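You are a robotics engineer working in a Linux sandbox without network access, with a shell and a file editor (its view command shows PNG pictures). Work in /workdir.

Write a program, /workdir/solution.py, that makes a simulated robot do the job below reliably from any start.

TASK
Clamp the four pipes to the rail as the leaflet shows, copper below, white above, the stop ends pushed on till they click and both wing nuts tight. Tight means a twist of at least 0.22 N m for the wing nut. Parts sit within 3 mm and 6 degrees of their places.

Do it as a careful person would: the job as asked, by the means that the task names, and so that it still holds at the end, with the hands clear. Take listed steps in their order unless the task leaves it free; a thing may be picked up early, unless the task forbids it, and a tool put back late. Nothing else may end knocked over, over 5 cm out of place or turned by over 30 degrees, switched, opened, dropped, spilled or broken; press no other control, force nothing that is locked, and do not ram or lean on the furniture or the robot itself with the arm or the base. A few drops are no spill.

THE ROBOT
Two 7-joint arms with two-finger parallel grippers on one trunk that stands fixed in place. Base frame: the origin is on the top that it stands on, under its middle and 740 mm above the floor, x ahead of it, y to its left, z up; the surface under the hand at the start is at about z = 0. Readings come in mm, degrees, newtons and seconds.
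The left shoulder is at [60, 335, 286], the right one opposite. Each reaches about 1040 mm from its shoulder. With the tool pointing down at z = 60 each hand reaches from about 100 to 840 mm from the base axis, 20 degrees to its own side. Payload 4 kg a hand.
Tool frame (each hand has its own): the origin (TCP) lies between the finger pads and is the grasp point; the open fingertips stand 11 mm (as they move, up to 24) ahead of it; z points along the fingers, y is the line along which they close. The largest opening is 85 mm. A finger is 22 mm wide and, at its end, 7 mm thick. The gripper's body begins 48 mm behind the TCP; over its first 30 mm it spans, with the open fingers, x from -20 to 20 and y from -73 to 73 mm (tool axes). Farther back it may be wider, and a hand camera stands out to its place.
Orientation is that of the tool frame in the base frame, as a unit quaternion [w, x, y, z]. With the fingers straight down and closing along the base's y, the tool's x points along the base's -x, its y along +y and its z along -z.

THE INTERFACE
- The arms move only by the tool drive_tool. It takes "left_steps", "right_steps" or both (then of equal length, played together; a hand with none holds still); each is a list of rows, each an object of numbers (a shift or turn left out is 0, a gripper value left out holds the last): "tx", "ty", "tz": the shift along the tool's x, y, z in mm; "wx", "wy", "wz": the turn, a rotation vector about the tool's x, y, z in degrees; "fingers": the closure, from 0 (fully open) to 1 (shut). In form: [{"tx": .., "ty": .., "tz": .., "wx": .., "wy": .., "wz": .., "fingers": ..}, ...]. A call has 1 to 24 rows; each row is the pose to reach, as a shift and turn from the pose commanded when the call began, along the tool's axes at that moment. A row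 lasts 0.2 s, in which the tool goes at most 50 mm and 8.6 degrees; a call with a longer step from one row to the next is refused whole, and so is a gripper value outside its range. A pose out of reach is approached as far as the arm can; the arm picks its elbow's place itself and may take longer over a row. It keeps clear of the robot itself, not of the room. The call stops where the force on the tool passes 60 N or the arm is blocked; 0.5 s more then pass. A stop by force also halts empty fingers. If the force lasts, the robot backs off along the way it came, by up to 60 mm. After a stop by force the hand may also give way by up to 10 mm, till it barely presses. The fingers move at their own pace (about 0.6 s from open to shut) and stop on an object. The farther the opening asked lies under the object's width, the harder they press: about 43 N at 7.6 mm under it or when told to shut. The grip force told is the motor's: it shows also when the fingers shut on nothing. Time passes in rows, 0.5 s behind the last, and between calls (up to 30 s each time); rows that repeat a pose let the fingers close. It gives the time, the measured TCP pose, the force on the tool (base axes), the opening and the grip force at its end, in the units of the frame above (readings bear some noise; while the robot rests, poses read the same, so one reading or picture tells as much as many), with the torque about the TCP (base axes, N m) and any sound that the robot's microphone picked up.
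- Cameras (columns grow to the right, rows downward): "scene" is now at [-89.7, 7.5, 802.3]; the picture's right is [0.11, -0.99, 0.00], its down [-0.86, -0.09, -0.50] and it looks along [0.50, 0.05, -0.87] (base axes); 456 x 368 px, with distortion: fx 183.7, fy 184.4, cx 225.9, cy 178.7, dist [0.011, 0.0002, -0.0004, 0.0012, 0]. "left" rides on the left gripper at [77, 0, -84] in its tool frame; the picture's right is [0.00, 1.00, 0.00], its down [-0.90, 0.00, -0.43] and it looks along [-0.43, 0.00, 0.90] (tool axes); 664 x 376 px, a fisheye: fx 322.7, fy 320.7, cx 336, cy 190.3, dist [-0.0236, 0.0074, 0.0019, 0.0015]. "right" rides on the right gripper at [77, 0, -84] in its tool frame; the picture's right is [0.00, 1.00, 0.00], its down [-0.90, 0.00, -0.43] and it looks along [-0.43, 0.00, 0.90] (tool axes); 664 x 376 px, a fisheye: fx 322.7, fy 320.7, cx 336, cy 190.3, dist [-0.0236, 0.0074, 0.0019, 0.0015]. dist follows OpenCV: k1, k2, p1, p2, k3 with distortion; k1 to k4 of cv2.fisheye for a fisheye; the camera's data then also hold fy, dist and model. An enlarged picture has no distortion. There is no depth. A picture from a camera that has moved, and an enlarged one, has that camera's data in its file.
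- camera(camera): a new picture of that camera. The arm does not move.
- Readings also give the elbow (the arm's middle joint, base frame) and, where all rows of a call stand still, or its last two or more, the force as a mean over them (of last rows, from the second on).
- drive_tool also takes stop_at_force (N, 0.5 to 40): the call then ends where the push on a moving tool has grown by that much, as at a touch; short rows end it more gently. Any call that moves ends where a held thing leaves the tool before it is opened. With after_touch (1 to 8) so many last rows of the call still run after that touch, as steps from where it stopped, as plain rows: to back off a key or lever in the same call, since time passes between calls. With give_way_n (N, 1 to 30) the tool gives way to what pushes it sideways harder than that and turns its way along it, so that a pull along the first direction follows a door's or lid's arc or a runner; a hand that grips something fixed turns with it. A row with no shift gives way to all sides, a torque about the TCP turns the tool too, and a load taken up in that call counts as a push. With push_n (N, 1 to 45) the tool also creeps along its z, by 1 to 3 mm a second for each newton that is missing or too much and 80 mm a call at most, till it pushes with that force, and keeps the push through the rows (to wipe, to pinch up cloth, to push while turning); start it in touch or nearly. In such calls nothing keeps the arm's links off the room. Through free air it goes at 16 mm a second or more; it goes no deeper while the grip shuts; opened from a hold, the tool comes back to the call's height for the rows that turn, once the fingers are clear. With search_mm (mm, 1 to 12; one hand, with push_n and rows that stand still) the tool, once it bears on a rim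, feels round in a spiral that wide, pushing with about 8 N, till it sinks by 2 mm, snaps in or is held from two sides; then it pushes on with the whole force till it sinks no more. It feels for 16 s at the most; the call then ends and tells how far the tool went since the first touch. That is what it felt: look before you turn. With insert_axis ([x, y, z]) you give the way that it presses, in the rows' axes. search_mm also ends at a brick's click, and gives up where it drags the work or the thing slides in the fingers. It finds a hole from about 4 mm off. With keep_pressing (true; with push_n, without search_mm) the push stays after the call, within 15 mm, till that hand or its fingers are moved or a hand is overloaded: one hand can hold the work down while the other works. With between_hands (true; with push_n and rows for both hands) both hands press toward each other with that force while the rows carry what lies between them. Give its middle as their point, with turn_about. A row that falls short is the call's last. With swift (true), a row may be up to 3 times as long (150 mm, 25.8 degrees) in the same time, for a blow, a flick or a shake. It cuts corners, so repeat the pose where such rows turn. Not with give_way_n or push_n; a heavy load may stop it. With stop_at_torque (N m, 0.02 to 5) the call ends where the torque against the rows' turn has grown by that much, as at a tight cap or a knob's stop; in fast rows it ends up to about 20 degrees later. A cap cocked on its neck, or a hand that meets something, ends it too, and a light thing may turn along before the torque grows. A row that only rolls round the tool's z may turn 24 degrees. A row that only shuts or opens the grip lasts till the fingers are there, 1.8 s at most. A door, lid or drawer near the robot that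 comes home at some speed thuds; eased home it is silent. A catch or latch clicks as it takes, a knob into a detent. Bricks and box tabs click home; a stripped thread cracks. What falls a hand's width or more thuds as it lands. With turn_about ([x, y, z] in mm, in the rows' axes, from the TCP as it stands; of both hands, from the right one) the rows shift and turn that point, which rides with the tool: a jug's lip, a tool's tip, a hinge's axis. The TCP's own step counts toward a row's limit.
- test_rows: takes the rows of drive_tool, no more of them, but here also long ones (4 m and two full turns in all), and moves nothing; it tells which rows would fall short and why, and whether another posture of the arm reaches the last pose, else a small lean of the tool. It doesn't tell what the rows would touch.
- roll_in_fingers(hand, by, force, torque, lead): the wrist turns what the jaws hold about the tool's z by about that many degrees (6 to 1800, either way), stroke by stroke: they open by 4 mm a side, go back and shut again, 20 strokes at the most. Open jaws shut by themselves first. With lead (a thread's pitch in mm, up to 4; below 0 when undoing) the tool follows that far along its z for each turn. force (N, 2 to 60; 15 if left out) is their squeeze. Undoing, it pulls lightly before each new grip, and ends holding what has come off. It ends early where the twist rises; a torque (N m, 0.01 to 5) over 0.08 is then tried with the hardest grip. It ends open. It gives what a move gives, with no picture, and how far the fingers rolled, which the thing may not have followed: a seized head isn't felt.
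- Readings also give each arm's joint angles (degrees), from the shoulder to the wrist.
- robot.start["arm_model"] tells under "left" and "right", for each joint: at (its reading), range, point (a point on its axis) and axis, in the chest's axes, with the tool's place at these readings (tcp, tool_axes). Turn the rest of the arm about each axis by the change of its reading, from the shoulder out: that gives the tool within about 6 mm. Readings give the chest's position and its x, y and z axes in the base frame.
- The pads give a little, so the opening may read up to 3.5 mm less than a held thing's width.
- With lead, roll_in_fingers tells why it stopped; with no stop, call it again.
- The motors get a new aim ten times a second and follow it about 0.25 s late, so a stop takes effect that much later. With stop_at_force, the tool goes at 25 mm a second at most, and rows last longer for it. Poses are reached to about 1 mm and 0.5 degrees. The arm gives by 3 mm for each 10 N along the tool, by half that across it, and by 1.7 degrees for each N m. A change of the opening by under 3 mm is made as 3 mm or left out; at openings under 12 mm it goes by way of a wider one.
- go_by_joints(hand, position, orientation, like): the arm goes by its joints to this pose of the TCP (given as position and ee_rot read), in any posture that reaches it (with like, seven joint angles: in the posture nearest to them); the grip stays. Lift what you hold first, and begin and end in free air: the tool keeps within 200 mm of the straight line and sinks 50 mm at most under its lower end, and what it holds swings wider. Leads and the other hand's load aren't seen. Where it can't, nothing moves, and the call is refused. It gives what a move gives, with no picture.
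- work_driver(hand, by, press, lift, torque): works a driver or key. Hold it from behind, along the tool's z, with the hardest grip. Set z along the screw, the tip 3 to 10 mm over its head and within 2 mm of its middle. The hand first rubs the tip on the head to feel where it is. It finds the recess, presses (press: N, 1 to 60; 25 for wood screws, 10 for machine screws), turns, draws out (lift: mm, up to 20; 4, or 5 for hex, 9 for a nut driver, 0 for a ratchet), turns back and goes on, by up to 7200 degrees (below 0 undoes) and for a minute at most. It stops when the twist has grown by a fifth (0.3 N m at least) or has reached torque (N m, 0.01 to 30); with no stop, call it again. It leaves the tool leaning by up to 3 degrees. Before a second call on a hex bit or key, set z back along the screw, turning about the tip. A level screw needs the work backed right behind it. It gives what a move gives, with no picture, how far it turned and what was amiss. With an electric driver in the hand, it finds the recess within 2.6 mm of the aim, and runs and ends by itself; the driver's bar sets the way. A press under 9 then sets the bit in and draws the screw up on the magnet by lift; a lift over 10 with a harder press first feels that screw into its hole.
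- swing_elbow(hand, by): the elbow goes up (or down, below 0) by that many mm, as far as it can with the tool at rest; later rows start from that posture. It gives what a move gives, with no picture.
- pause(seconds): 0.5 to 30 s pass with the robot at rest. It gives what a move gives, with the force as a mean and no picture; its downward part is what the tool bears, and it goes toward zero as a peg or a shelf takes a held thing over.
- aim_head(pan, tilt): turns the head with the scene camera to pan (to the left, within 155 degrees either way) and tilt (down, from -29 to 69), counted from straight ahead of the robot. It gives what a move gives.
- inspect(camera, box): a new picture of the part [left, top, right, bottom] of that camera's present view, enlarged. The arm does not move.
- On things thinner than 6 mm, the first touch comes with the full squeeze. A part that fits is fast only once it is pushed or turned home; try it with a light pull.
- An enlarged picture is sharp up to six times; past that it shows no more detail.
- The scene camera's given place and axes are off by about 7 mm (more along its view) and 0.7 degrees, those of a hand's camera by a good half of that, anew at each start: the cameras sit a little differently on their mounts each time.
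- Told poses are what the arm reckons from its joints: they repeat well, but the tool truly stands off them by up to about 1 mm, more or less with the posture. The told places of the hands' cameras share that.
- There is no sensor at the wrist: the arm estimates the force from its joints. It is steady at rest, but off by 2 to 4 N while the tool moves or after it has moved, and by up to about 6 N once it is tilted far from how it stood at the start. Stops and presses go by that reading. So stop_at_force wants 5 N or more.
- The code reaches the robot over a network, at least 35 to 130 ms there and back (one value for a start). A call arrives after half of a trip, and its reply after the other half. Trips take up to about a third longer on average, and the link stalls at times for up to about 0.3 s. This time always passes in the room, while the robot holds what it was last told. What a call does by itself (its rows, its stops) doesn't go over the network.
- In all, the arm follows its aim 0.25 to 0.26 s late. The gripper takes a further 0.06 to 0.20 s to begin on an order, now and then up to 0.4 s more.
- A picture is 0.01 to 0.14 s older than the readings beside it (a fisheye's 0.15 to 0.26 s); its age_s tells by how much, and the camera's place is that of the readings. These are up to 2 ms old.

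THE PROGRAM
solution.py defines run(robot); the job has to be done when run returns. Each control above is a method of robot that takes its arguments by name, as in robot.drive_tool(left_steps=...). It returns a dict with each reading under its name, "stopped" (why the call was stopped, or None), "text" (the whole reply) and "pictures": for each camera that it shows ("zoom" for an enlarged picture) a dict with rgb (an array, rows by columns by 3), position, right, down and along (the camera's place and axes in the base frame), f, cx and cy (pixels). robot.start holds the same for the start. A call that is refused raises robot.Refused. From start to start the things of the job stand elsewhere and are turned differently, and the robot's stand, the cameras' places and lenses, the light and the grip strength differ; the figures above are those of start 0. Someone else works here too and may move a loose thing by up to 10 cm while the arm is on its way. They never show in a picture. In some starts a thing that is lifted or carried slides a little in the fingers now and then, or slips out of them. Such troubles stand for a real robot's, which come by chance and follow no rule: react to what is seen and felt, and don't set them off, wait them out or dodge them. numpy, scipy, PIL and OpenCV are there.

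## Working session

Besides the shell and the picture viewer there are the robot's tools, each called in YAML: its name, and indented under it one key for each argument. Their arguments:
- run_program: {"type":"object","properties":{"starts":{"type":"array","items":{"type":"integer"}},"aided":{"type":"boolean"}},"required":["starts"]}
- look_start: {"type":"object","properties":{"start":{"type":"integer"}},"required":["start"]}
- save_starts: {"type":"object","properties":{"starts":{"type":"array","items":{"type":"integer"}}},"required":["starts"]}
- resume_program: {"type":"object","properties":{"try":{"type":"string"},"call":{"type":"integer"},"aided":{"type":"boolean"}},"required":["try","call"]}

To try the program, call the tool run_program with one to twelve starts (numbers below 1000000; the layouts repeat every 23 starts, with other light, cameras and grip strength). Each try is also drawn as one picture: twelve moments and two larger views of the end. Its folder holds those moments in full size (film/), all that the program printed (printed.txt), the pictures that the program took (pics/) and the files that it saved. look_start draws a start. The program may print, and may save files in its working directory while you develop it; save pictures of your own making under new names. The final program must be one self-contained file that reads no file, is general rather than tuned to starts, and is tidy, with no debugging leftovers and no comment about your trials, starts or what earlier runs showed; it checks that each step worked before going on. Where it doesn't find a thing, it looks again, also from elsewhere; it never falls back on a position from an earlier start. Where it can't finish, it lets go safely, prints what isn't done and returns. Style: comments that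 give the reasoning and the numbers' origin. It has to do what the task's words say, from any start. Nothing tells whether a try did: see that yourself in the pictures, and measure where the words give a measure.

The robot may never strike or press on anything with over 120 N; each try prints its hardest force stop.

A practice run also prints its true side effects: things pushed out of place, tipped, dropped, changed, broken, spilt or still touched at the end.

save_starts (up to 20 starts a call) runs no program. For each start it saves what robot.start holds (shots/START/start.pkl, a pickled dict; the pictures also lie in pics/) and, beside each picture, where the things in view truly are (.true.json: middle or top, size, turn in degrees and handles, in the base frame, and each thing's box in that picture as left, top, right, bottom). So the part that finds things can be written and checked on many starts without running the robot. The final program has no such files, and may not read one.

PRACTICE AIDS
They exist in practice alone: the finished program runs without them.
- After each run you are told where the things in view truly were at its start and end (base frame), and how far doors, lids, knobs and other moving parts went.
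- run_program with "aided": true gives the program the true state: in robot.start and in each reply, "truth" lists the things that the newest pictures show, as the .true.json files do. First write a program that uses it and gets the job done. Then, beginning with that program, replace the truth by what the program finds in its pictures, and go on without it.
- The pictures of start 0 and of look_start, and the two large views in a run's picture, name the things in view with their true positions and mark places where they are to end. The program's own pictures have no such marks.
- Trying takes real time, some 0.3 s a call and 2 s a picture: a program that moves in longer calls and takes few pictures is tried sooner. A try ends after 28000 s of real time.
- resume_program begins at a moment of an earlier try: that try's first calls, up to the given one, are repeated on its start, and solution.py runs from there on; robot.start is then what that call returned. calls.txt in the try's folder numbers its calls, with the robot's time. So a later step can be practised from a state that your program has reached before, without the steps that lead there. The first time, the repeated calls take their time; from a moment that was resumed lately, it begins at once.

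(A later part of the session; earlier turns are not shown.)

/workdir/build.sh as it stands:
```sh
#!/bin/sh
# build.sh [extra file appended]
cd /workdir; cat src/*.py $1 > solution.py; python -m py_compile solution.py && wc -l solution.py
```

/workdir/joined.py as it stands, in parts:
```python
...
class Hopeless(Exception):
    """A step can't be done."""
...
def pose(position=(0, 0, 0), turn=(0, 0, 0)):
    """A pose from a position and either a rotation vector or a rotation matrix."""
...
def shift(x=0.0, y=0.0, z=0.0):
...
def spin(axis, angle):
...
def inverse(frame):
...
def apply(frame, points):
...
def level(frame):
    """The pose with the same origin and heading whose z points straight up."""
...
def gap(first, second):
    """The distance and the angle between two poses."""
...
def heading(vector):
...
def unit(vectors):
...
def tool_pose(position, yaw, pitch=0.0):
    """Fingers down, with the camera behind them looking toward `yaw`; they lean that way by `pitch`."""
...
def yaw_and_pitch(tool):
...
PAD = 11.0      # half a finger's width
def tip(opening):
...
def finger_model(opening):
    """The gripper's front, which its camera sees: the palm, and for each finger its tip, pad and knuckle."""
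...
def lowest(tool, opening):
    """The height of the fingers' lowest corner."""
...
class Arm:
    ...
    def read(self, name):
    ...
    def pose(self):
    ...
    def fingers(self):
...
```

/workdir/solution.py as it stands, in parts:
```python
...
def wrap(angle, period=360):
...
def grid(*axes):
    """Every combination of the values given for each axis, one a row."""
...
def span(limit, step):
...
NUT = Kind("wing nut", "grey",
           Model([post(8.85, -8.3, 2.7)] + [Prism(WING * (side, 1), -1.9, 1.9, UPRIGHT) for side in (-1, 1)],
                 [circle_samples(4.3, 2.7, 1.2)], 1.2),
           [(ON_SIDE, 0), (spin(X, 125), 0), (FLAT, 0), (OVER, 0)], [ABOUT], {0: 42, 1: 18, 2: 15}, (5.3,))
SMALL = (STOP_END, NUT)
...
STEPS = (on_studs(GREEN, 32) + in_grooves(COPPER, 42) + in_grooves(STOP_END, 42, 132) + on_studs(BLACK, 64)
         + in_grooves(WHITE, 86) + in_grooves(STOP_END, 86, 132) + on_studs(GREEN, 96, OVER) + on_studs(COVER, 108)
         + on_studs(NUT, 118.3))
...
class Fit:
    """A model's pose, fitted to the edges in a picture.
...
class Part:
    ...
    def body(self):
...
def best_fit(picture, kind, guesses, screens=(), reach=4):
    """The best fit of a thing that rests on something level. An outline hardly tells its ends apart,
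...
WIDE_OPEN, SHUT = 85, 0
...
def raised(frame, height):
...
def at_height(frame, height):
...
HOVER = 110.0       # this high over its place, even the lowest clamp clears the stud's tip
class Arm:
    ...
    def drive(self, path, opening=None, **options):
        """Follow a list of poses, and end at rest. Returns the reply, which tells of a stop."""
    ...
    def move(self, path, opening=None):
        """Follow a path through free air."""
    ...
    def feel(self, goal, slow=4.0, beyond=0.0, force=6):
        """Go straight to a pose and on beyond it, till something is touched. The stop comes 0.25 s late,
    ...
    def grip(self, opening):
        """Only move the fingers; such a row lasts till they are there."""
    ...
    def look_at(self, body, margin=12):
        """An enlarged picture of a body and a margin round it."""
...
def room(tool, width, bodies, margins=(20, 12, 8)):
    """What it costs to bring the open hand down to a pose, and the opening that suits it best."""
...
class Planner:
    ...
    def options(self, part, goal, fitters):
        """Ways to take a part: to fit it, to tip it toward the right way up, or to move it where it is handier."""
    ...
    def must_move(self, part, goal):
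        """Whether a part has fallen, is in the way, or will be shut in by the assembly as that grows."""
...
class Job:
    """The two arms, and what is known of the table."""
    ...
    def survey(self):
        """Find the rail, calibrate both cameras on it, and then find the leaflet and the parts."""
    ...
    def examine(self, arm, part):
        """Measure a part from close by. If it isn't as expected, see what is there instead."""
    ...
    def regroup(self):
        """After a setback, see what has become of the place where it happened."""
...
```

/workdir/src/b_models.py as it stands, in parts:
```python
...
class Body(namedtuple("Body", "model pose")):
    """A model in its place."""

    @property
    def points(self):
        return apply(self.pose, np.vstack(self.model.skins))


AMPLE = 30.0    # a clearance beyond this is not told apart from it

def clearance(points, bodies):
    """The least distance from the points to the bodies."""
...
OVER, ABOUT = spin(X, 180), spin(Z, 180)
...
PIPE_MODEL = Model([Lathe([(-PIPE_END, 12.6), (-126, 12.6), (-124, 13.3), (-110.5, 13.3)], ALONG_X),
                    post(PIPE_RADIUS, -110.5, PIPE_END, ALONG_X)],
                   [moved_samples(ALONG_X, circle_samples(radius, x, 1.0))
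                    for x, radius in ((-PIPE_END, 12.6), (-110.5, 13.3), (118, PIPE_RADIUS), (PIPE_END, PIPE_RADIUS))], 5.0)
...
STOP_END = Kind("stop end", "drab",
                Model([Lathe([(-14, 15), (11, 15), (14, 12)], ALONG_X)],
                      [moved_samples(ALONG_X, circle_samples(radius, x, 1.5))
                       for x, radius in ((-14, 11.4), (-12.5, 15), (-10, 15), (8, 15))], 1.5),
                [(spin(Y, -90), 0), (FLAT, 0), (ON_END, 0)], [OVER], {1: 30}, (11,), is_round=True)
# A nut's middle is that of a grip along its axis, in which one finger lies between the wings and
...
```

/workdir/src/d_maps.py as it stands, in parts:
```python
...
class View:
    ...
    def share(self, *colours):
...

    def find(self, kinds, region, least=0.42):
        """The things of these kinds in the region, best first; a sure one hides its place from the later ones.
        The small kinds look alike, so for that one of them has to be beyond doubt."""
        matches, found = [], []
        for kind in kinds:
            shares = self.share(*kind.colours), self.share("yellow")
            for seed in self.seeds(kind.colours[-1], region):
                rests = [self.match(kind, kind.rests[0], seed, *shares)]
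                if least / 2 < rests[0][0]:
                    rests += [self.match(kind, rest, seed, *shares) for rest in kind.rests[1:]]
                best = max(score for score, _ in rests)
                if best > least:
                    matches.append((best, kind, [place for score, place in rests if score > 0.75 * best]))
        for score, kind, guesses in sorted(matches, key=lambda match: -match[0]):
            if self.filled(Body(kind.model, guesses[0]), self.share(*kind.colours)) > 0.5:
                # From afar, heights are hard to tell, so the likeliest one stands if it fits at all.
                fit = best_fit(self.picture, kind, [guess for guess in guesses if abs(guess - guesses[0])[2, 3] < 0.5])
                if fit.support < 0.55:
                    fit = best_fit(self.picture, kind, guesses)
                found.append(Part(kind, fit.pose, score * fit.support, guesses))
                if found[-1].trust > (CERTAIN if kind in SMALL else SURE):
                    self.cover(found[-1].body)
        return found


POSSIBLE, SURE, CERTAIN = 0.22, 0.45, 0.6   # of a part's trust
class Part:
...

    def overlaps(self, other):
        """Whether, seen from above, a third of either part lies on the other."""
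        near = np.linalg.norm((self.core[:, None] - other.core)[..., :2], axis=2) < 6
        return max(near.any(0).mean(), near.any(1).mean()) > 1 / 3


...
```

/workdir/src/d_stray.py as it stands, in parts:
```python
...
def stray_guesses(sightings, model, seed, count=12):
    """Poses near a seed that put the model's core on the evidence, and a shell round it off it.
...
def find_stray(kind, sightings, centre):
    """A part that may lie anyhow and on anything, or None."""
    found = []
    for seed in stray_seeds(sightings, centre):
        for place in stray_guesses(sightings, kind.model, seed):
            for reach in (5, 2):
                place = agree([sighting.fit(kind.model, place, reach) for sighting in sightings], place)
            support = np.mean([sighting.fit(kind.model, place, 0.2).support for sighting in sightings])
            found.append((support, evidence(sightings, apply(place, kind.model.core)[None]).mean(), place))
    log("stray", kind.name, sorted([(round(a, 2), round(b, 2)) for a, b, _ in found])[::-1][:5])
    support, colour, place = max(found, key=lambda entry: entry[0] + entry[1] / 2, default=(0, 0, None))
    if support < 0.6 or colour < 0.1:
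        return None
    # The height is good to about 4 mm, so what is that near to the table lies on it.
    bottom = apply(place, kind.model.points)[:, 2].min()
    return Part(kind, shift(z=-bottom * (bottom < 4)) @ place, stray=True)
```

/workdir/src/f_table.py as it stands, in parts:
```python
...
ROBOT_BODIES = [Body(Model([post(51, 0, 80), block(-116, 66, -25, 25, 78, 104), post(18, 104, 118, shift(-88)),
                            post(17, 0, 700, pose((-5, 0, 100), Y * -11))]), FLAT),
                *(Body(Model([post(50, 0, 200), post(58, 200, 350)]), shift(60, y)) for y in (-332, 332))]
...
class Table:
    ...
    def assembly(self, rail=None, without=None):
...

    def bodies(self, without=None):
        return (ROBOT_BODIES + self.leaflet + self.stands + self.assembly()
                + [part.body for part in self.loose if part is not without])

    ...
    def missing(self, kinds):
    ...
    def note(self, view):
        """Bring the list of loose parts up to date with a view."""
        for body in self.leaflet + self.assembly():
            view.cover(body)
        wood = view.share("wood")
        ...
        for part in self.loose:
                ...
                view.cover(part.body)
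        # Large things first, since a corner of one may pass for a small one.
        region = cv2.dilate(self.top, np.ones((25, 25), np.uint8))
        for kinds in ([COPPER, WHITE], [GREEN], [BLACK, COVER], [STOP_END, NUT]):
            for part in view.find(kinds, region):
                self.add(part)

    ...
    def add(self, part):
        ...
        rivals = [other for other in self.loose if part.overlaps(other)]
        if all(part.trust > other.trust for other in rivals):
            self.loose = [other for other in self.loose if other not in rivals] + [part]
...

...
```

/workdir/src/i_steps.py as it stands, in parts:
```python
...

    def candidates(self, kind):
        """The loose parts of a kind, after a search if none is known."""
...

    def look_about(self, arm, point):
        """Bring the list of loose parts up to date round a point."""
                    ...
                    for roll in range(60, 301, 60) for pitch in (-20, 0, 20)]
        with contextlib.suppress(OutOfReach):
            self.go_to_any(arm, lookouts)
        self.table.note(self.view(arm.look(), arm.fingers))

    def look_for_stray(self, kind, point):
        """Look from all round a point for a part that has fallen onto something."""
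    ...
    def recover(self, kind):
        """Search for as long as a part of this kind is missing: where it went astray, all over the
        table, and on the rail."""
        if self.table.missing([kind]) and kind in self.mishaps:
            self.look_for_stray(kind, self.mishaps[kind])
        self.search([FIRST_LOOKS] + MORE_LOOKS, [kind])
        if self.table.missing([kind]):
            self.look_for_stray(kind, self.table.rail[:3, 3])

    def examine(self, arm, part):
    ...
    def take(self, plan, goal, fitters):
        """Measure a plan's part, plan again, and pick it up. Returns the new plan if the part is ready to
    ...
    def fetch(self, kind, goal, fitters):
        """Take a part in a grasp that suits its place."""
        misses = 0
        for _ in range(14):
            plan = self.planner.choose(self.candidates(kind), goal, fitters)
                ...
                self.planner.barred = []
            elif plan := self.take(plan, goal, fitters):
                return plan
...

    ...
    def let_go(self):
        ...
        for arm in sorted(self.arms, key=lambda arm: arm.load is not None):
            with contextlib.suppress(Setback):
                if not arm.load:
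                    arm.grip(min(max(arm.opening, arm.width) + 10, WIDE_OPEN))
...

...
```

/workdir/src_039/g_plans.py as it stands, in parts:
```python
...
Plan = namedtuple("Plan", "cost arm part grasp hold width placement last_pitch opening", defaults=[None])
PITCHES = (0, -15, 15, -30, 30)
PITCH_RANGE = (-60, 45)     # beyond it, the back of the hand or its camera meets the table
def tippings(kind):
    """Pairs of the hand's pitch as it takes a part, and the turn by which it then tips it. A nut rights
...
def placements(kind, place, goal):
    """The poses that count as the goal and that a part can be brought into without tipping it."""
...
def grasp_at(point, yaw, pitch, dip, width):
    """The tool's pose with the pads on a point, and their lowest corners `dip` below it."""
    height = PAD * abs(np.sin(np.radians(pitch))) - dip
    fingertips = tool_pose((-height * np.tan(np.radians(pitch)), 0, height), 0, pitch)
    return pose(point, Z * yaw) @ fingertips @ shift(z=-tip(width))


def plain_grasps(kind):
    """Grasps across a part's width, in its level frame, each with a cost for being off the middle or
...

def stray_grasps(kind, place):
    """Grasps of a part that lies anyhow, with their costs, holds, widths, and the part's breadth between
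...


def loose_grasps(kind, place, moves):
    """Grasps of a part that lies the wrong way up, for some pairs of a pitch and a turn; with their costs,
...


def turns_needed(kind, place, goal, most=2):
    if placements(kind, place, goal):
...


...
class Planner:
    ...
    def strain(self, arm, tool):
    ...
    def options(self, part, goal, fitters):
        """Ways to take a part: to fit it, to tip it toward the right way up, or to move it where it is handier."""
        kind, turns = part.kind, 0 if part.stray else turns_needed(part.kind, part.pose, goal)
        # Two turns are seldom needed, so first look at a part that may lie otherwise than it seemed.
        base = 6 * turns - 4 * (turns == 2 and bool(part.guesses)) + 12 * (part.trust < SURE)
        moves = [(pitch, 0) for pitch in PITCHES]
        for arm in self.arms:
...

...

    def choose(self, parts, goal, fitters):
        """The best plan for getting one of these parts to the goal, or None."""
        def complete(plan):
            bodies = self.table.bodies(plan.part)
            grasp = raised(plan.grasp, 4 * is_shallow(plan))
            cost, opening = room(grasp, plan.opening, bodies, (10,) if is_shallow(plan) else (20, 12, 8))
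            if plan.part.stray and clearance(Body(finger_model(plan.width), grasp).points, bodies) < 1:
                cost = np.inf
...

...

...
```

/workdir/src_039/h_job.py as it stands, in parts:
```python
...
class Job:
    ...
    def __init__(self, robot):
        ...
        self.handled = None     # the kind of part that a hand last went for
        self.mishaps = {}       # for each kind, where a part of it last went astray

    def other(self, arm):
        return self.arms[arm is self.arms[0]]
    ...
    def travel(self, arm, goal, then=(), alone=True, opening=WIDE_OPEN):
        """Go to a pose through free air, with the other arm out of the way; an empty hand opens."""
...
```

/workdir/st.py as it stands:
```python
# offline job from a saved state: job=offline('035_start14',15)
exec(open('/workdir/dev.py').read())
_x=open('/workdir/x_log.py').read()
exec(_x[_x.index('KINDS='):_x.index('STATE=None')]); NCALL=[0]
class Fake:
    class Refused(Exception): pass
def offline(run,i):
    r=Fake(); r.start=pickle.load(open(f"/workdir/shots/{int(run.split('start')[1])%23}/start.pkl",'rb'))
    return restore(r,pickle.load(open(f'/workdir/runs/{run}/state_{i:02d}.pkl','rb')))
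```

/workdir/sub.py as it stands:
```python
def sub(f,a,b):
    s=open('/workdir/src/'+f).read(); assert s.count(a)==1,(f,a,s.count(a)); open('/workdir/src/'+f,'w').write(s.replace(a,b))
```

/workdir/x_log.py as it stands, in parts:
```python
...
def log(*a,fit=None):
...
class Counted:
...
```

```bash
cd /workdir && python - <<'EOF'
import sys; sys.path.insert(0,'/workdir')
from sub import sub
sub('b_models.py','((-14, 11.4), (-12.5, 15)','((-14, 12.7), (-12.5, 15)')
sub('b_models.py','[OVER], {1: 30}, (11,), is_round=True)','[OVER], {0: 28, 1: 30}, (11,), is_round=True)')
# floor counts half
sub('d_maps.py','''    def find(self, kinds, region, least=0.42):
        """The things of these kinds in the region, best first;''','''    def find(self, kinds, top, least=0.42):
        """The things of these kinds on the table's top, best first;''')
sub('d_maps.py','''        matches, found = [], []
        for kind in kinds:
            shares = self.share(*kind.colours), self.share("yellow")
''','''        matches, found, region = [], [], cv2.dilate(top, np.ones((25, 25), np.uint8))
        for kind in kinds:
            # The floor beyond the top may have the same colour, so that counts for less there.
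            shares = self.share(*kind.colours) * np.float32(0.6 + 0.4 * top), self.share("yellow")
''')
sub('f_table.py','''        region = cv2.dilate(self.top, np.ones((25, 25), np.uint8))
''','')
sub('f_table.py','view.find(kinds, region)','view.find(kinds, self.top)')
sub('f_table.py','''        if all(part.trust > other.trust for other in rivals):''','''        if all(part.rank > other.rank for other in rivals):''')
sub('d_maps.py','''    def overlaps(self, other):''','''    @property
    def rank(self):
        """Which of two finds in one place is to stand. A stretch of a pipe may pass for a smaller part."""
        return self.trust * (1.4 if self.kind.model is PIPE_MODEL else 1)

    def overlaps(self, other):''')
sub('f_table.py','''    def bodies(self, without=None):
        return (ROBOT_BODIES + self.leaflet + self.stands + self.assembly()
                + [part.body for part in self.loose if part is not without])''','''    def bodies(self, without=None, trust=0):
        return (ROBOT_BODIES + self.leaflet + self.stands + self.assembly()
                + [part.body for part in self.loose if part is not without and part.trust > trust])''')
sub('d_stray.py','''        for place in stray_guesses(sightings, kind.model, seed):
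''','''        guesses = stray_guesses(sightings, kind.model, seed)
        if kind is STOP_END:    # its outline hardly tells which way it points
            guesses += [pose(guesses[0][:3, 3], turn) for turn in (Y * 90, Y * -90, *np.outer(range(0, 360, 30), Z))]
        for place in guesses:
''')
# grasps
sub('g_plans.py','''    """The tool's pose with the pads on a point, and their lowest corners `dip` below it."""
    height = PAD * abs(np.sin(np.radians(pitch))) - dip
    fingertips = tool_pose((-height * np.tan(np.radians(pitch)), 0, height), 0, pitch)
''','''    """The tool's pose with the pads on a point, and their lowest corners `dip` below it.
    Leaning fingers reach further on; at 45 degrees these corners lie right under the point."""
    fingertips = tool_pose((pitch / 6.5, 0, PAD * abs(np.sin(np.radians(pitch))) - dip), 0, pitch)
''')
s=open('/workdir/src/g_plans.py').read()
a=s.index('def stray_grasps'); b=s.index('def turns_needed')
s=s[:a]+'''def lifting_grasps(kind, place):
    """Grasps just to move a part, however it lies, with their costs, holds, widths, and the part's breadth
    between the fingers. These close level, and so turn the part square to their pads."""
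    for axis, width in kind.widths.items():
        for roll in range(0, 180 if kind.is_round and axis else 1, 15):
            part = place @ spin(X, roll)
            slope, across = abs(part[2, axis]), unit(part[:3, axis] * (1, 1, 0))
            if slope > (0.14 if kind.is_round else 0.72):
                continue
            square = pose(part[:3, 3], Rotation.align_vectors([across], [part[:3, axis]])[0].as_matrix() @ part[:3, :3])
            breadth = max(round(np.ptp(apply(part, kind.model.points) @ across)), width)
            for facing, offset, pitch, dip in itertools.product((-90, 90), kind.offsets, range(-45, 46, 15), (8, 5, 1.5)):
                # Leaning pads have to go deeper. Gripped near its lower end, a steep part would meet the palm.
                if abs(pitch) <= 10 * dip and offset * part[2, 0] > -12:
                    grasp = grasp_at(apply(part, offset * X), heading(across) + facing, pitch, dip, width)
                    cost = abs(offset) / 25 + abs(pitch) / 15 + (8 - dip) / 2 + 5 * slope
                    yield cost, grasp, inverse(grasp) @ square, width, breadth


def tipping_grasps(kind, place, moves):
    """Grasps of a part that lies the wrong way up, for some pairs of a pitch and a turn; with their costs,
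    holds and widths, the hand's last pitch, and the part's pose afterward. The pads' corners stay inside
    the part's present bottom and the face that comes to lie below."""
    stands_round = kind.is_round and abs(place[2, 0]) > 0.7
    for roll, (axis, width), facing, (pitch, turn) in itertools.product(
            range(0, 180 if stands_round else 1, 30), kind.widths.items(), (-90, 90), moves):
        part, way = place @ spin(X, roll), np.sign(turn)
        frame = pose(part[:3, 3], Z * (heading(part[:3, axis]) + facing))
        after, slope = frame @ spin(Y, turn) @ inverse(frame) @ part, abs(part[2, axis])
        if slope < 0.45 and any(placements(kind, after, rest) for rest in kind.rests):
            x, _, z = apply(inverse(frame) @ part, kind.model.points).T
            sin, cos = PAD * np.abs([np.sin(np.radians(pitch)), np.cos(np.radians(pitch))])
            fingertips = (way * min((way * x).max() - cos - 1.3, abs(pitch) / 6.5), 0, max(z.min() + sin + 0.6, -8.5))
            grasp = frame @ tool_pose(fingertips, 0, pitch) @ shift(z=-tip(width))
            # The low wing of a rolled nut is easily missed by the corner of a leaning pad.
            cost = abs(pitch - turn - np.clip(pitch - turn, *PITCH_RANGE)) / 15 + slope * abs(pitch) / 2.5
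            yield cost, grasp, inverse(grasp) @ part, width, pitch - turn, after


'''+s[b:]
s=s.replace('loose_grasps','tipping_grasps')
a=s.index('        moves = [(pitch, 0) for pitch in PITCHES]'); b=s.index('    def choose(')
s=s[:a]+'''        lifts = list(lifting_grasps(kind, part.pose))
        for arm in self.arms:
            def plan(cost, grasp, hold, width, placement, last_pitch, breadth=None):
                cost += base + self.strain(arm, grasp) + gap(arm.aim, grasp)[0] / 400
                return Plan(cost if lowest(grasp, width) > 0 else np.inf,
                            arm, part, grasp, hold, width, placement, last_pitch, breadth or width)

            for cost, relative, suits in plain_grasps(kind) if turns == 0 and not part.stray else ():
                grasp = level(part.pose) @ relative
                hold = inverse(grasp) @ part.pose
                for placement in placements(kind, part.pose, goal) if suits and arm in fitters else ():
                    target = arm.rail @ placement @ inverse(hold)
                    yield plan(cost + self.strain(arm, target), grasp, hold, kind.widths[1], placement, None)
            for cost, grasp, hold, width, pitch, after in tipping_grasps(kind, part.pose, tippings(kind)) if turns else ():
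                if turns_needed(kind, after, goal, 1) < turns:
                    yield plan(cost + 0.5 * (arm not in fitters), grasp, hold, width, None, pitch)
            for cost, grasp, hold, width, breadth in lifts:
                yield plan(cost + 12 * (not part.stray), grasp, hold, width, None, yaw_and_pitch(grasp)[1], breadth)

'''+s[b:]
open('/workdir/src/g_plans.py','w').write(s)
sub('g_plans.py','''            bodies = self.table.bodies(plan.part)
''','''            bodies = self.table.bodies(plan.part, SURE)     # a doubtful find is left to the hand's sense of touch
''')
sub('g_plans.py','''            if plan.part.stray and clearance(Body(finger_model(plan.width), grasp).points, bodies) < 1:''',
'''            if plan.placement is None and clearance(Body(finger_model(plan.width), grasp).points, bodies) < 1:''')
# flow
sub('h_job.py','''            with contextlib.suppress(OutOfReach):
                return self.travel(arm, goal)''','''            with contextlib.suppress(Setback):
                return self.travel(arm, goal)''')
sub('h_job.py','''                with contextlib.suppress(OutOfReach):
                    self.travel(arm, tool_pose((x''','''                with contextlib.suppress(Setback):
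                    self.travel(arm, tool_pose((x''')
sub('h_job.py','''                with contextlib.suppress(OutOfReach):
                    self.travel(arm, arm.lookout''','''                with contextlib.suppress(Setback):
                    self.travel(arm, arm.lookout''')
sub('h_job.py','''        self.mishaps = {}       # for each kind, where a part of it last went astray
''','''        self.mishaps = {}       # for each kind, where a part of it last went astray
        self.searches = 0       # how often a part has been searched for
''')
s=open('/workdir/src/i_steps.py').read()
a=s.index('    def candidates('); b=s.index('    def look_about(')
s=s[:a]+s[b:]
a=s.index('        misses = 0\n'); b=s.index('            elif plan := self.take(')
s=s[:a]+'''        for _ in range(16):
            plan = self.planner.choose([part for part in self.table.loose if part.kind is kind], goal, fitters)
            if plan is None:
                self.table.loose = [part for part in self.table.loose if part.kind is not kind]
                self.planner.barred = []
                self.recover(kind)
'''+s[b:]
open('/workdir/src/i_steps.py','w').write(s)
sub('i_steps.py','''        if self.table.missing([kind]) and kind in self.mishaps:
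            self.look_for_stray(kind, self.mishaps[kind])
''','''        if self.table.missing([kind]) and kind in self.mishaps:
            self.look_for_stray(kind, self.mishaps[kind])
        self.searches += len(self.table.missing([kind]))
        if self.searches > 8:
            raise Hopeless(f"no {kind.name} is in sight and within reach")
''')
EOF
grep -n "PITCHES" src/*.py
```

```text
src/g_plans.py:6:PITCHES = (0, -15, 15, -30, 30)
src/g_plans.py:36:    for facing, offset, pitch, dip in itertools.product((0, 180), kind.offsets, PITCHES, kind.dips):
```

```bash
cd /workdir && cat > x_nut.py <<'EOF'

# practice only: how to grip a rolled nut
LIMIT=1150
def debug(robot):
    robot=Counted(robot); JOB[0]=job=Job(robot); job.survey(); T=job.table
    LY=NUT.rests[0]; n=0
    def spare(p): return clearance(p.body.points,T.bodies(p,SURE))-abs(np.linalg.norm(p.pose[:2,3]-(450,0)))/20
    while job.arms[0].readings['time_s']<1050:
        try:
            nuts=[p for p in T.loose if p.kind is NUT and p.trust>SURE]
            if not nuts: job.recover(NUT); continue
            part=max(nuts,key=lambda p:spare(p)+50*(p.trust==1))
            if part.stray or not placements(NUT,part.pose,LY):
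                job.take(job.planner.choose([part],LY,()),LY,()); continue
            def best(point,dip,width,margins):
                c=[(job.planner.strain(a,g)+room(g,width,T.bodies(part,SURE),margins)[0]+gap(a.aim,g)[0]/100+gap(a.aim,g)[1]/100,a,g) for a in job.arms for f in (90,-90)
                   for g in [grasp_at(point,heading(part.pose[:3,0])+f,0,dip,width)]]
                return min(c,key=lambda e:e[0])
            c,arm,g=best(apply(part.pose,(0,0,2)),8.2,42,(20,))
            if c>6:
                pl=[p for p in job.planner.options(part,LY,())]; log('move it',c)
                job.take(job.planner.choose([part],LY,()),LY,()); continue
            job.travel(arm,raised(g,HOVER),opening=62)
            if not job.examine(arm,part): continue
            if not placements(NUT,part.pose,LY): continue
            roll=np.degrees(np.arcsin(part.pose[2,0])); point=apply(part.pose,(0,0,2)); yaw=yaw_and_pitch(g)[0]
            yaw=min([heading(part.pose[:3,0])+f for f in (90,-90)],key=lambda y:abs(wrap(y-yaw)))
            if abs(roll)<12:
                side=(-1)**n; p=grasp_at(apply(part.pose,(0,0,5))+side*unit(part.pose[:3,0]*(1,1,0))*21,yaw,0,2,1)
                arm.move([raised(p,30)],0); arm.grip(0); arm.feel(p,slow=8,force=5); arm.move([raised(p,40)]); log('ROLLED IT',roll); n+=0; continue
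            v='ABCD'[n%4]; n+=1; g=grasp_at(point,yaw,0,8.2,42)
            if v=='B':
                p=grasp_at(apply(part.pose,(0,0,4))*(1,1,0)+Z*8.85,yaw,0,-2.2,26)
                arm.move([raised(p,25)],26); s=arm.feel(p,slow=10,beyond=1,force=5); log('  press',s,arm.read('wrist_force')); arm.drive([raised(arm.aim,4)]); arm.grip(62)
                f=best_fit(arm.look_at(part.body,15),NUT,[part.pose],[arm.fingers],8); log('  after press',np.degrees(np.arcsin(f.pose[2,0])),f.support,fit=f)
                arm.feel(g,force=8)
            elif v=='D':
                arm.move([raised(g,25)],52); s=arm.feel(raised(g,-2.3),beyond=3,force=5); log('  touch',s,arm.pose[2,3]-tip(arm.opening)); arm.move([at_height(arm.aim,arm.pose[2,3]+1.8)])
            else:
                arm.move([raised(g,25)],62); arm.feel(g,force=8)
            if v=='C': arm.grip(46); arm.grip(39)
            arm.grip(SHUT); o1=arm.opening; arm.drive([raised(g,20)]*8); o2=arm.opening
            pic=arm.look_at(Body(NUT.model,raised(part.pose,20)),15)
            f=Fit(pic,NUT.model,raised(part.pose,20),level(raised(part.pose,20)),[3,3,2,8,15,5],[arm.fingers],grid(span(3,1.5),span(3,1.5),[0],[0],span(30,10),[0]))
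            log('TRIAL',v,round(roll),o1,o2,np.degrees(np.arcsin(f.pose[2,0])),f.support,fit=f)
            arm.feel(raised(g,0.3),force=5); arm.grip(62); arm.move([raised(g,60)])
        except Setback as e:
            log('SETBACK',e); job.regroup()
EOF
./build.sh x_log.py && cat x_nut.py >> solution.py && python -c "import ast;ast.parse(open('/workdir/solution.py').read())" && cat > t.py <<'EOF'
exec(open('/workdir/st.py').read())
import time
for run,i in (('039_start21',None),('038_start21',2),('039_start4',2),('039_start10',11)):
    if i is None: continue
    job=offline(run,i); t=time.time()
    for p in job.table.loose:
        goal=next((g for k,g in STEPS[i:] if k is p.kind),None)
        if goal is None or p.trust<SURE: continue
        t=time.time(); mm=job.planner.must_move(p,goal); t1=time.time()-t
        pl=job.planner.choose([p],goal,job.arms)
        if p.kind in SMALL or mm: print(run,p.kind.name,(inverse(job.table.rail)@p.pose)[:2,3].round(),mm,round(t1,1),round(time.time()-t-t1,1),(pl.arm.side,round(pl.cost,1),pl.width,round(yaw_and_pitch(pl.grasp)[1]),round(lowest(pl.grasp,pl.width),1),pl.opening) if pl else None)
EOF
python t.py
```

```text
2302 solution.py
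038_start21 stop end [ -30. -145.] False 0.2 0.3 ('right', np.float64(6.6), 30, 45, np.float64(0.6), 50)
038_start21 stop end [153. -79.] True 0.0 0.6 ('right', np.float64(6.9), 30, -45, np.float64(0.6), 50)
038_start21 stop end [ -5. 114.] False 0.3 0.7 ('right', np.float64(6.6), 30, 45, np.float64(0.6), 50)
038_start21 stop end [ 59. 203.] False 0.3 0.4 ('right', np.float64(6.8), 30, 45, np.float64(0.6), 50)
038_start21 wing nut [ 92. -81.] True 0.0 5.8 ('right', np.float64(24.8), 42, 0, np.float64(7.3), 54)
038_start21 wing nut [143.  17.] True 0.0 5.3 ('right', np.float64(24.2), 15, 15, np.float64(7.3), 41)
039_start4 stop end [ -19. -218.] False 0.0 0.3 ('left', np.float64(6.7), 30, -45, np.float64(0.6), 50)
039_start4 black clamp [176.  74.] True 0.0 0.2 ('left', np.float64(1.1), 30, 0, np.float64(22.0), 50)
039_start4 wing nut [-134. -187.] False 0.0 0.1 ('left', np.float64(18.8), 42, 0, np.float64(0.8), 62)
039_start4 stop end [-42. 127.] False 0.2 0.8 ('left', np.float64(7.1), 30, 45, np.float64(0.6), 50)
039_start4 wing nut [ 123. -223.] True 0.0 0.0 None
039_start4 wing nut [-149.  -34.] True 0.0 4.1 ('left', np.float64(22.8), 42, 0, np.float64(7.3), 62)
039_start10 wing nut [  70. -150.] False 0.0 0.1 ('right', np.float64(8.0), 42, 45, np.float64(0.6), 62)
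039_start10 wing nut [ 361. -196.] False 0.0 0.1 ('right', np.float64(7.1), 42, 45, np.float64(0.6), 62)
039_start10 stop end [  95. -155.] False 0.0 0.4 ('right', np.float64(6.9), 30, -30, np.float64(4.0), 50)
```

```bash
cd /workdir && cat > t.py <<'EOF'
exec(open('/workdir/st.py').read())
job=offline('039_start4',2)
for p in job.table.loose:
    if p.kind is NUT: print(p.pose[:3,3],p.pose[2,:3],p.trust,turns_needed(NUT,p.pose,STEPS[17][1]))
for r in NUT.rests: print(r[2],turns_needed(NUT,r,STEPS[17][1]))
for a in range(0,40,4): print(a,turns_needed(NUT,NUT.rests[0]@spin(Z,a),STEPS[17][1]),end='; ')
for k,g in STEPS[::2]: print(k.name,[turns_needed(k,r,g) for r in k.rests])
EOF
python t.py
```

```text
[ 713.78 -377.87    8.82] [0.68 0.73 0.05] 0.29477096 2
[500.4  188.47   8.82] [-0.14  0.99  0.01] 0.3271501 1
[645.08 -40.7    8.84] [-0.    0.82 -0.57] 0.47432008 1
[489.72 166.42   8.82] [ 0.47  0.88 -0.02] 0.54678166 inf
[611.34  12.88   8.82] [0.39 0.92 0.06] 0.42465803 1
[ 547.05 -159.07    8.82] [0. 1. 0.] 0.79031086 1
[142.    88.3    8.82] [-0.32  0.95  0.05] 0.23561853 1
[0.   1.   0.   8.82] 1
[ 0.    0.82 -0.57  8.84] 1
[0.  0.  1.  8.3] 0
[ 0.   0.  -1.  12.7] 2
0 1; 4 1; 8 1; 12 1; 16 1; 20 1; 24 1; 28 inf; 32 2; 36 2; green clamp half [0, 2, 2, 1]
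copper pipe [0, 0]
stop end [1, 0, 1]
black clamp [0, 2, 1]
white pipe [0, 0]
stop end [1, 0, 1]
green clamp half [2, 0, 2, 1]
cover [0, 0]
wing nut [1, 1, 0, 2]
```

```bash
cd /workdir && python - <<'EOF'
import sys; sys.path.insert(0,'/workdir')
from sub import sub
sub('g_plans.py','0 if part.stray else turns_needed(part.kind, part.pose, goal)','0 if part.stray else min(turns_needed(part.kind, part.pose, goal), 3)')
sub('g_plans.py','base = 6 * turns - 4 * (turns == 2 and bool(part.guesses))','base = 6 * turns - 4 * (turns > 1 and bool(part.guesses))')
EOF
./build.sh x_log.py && cat x_nut.py >> solution.py
```

```text
2302 solution.py
```

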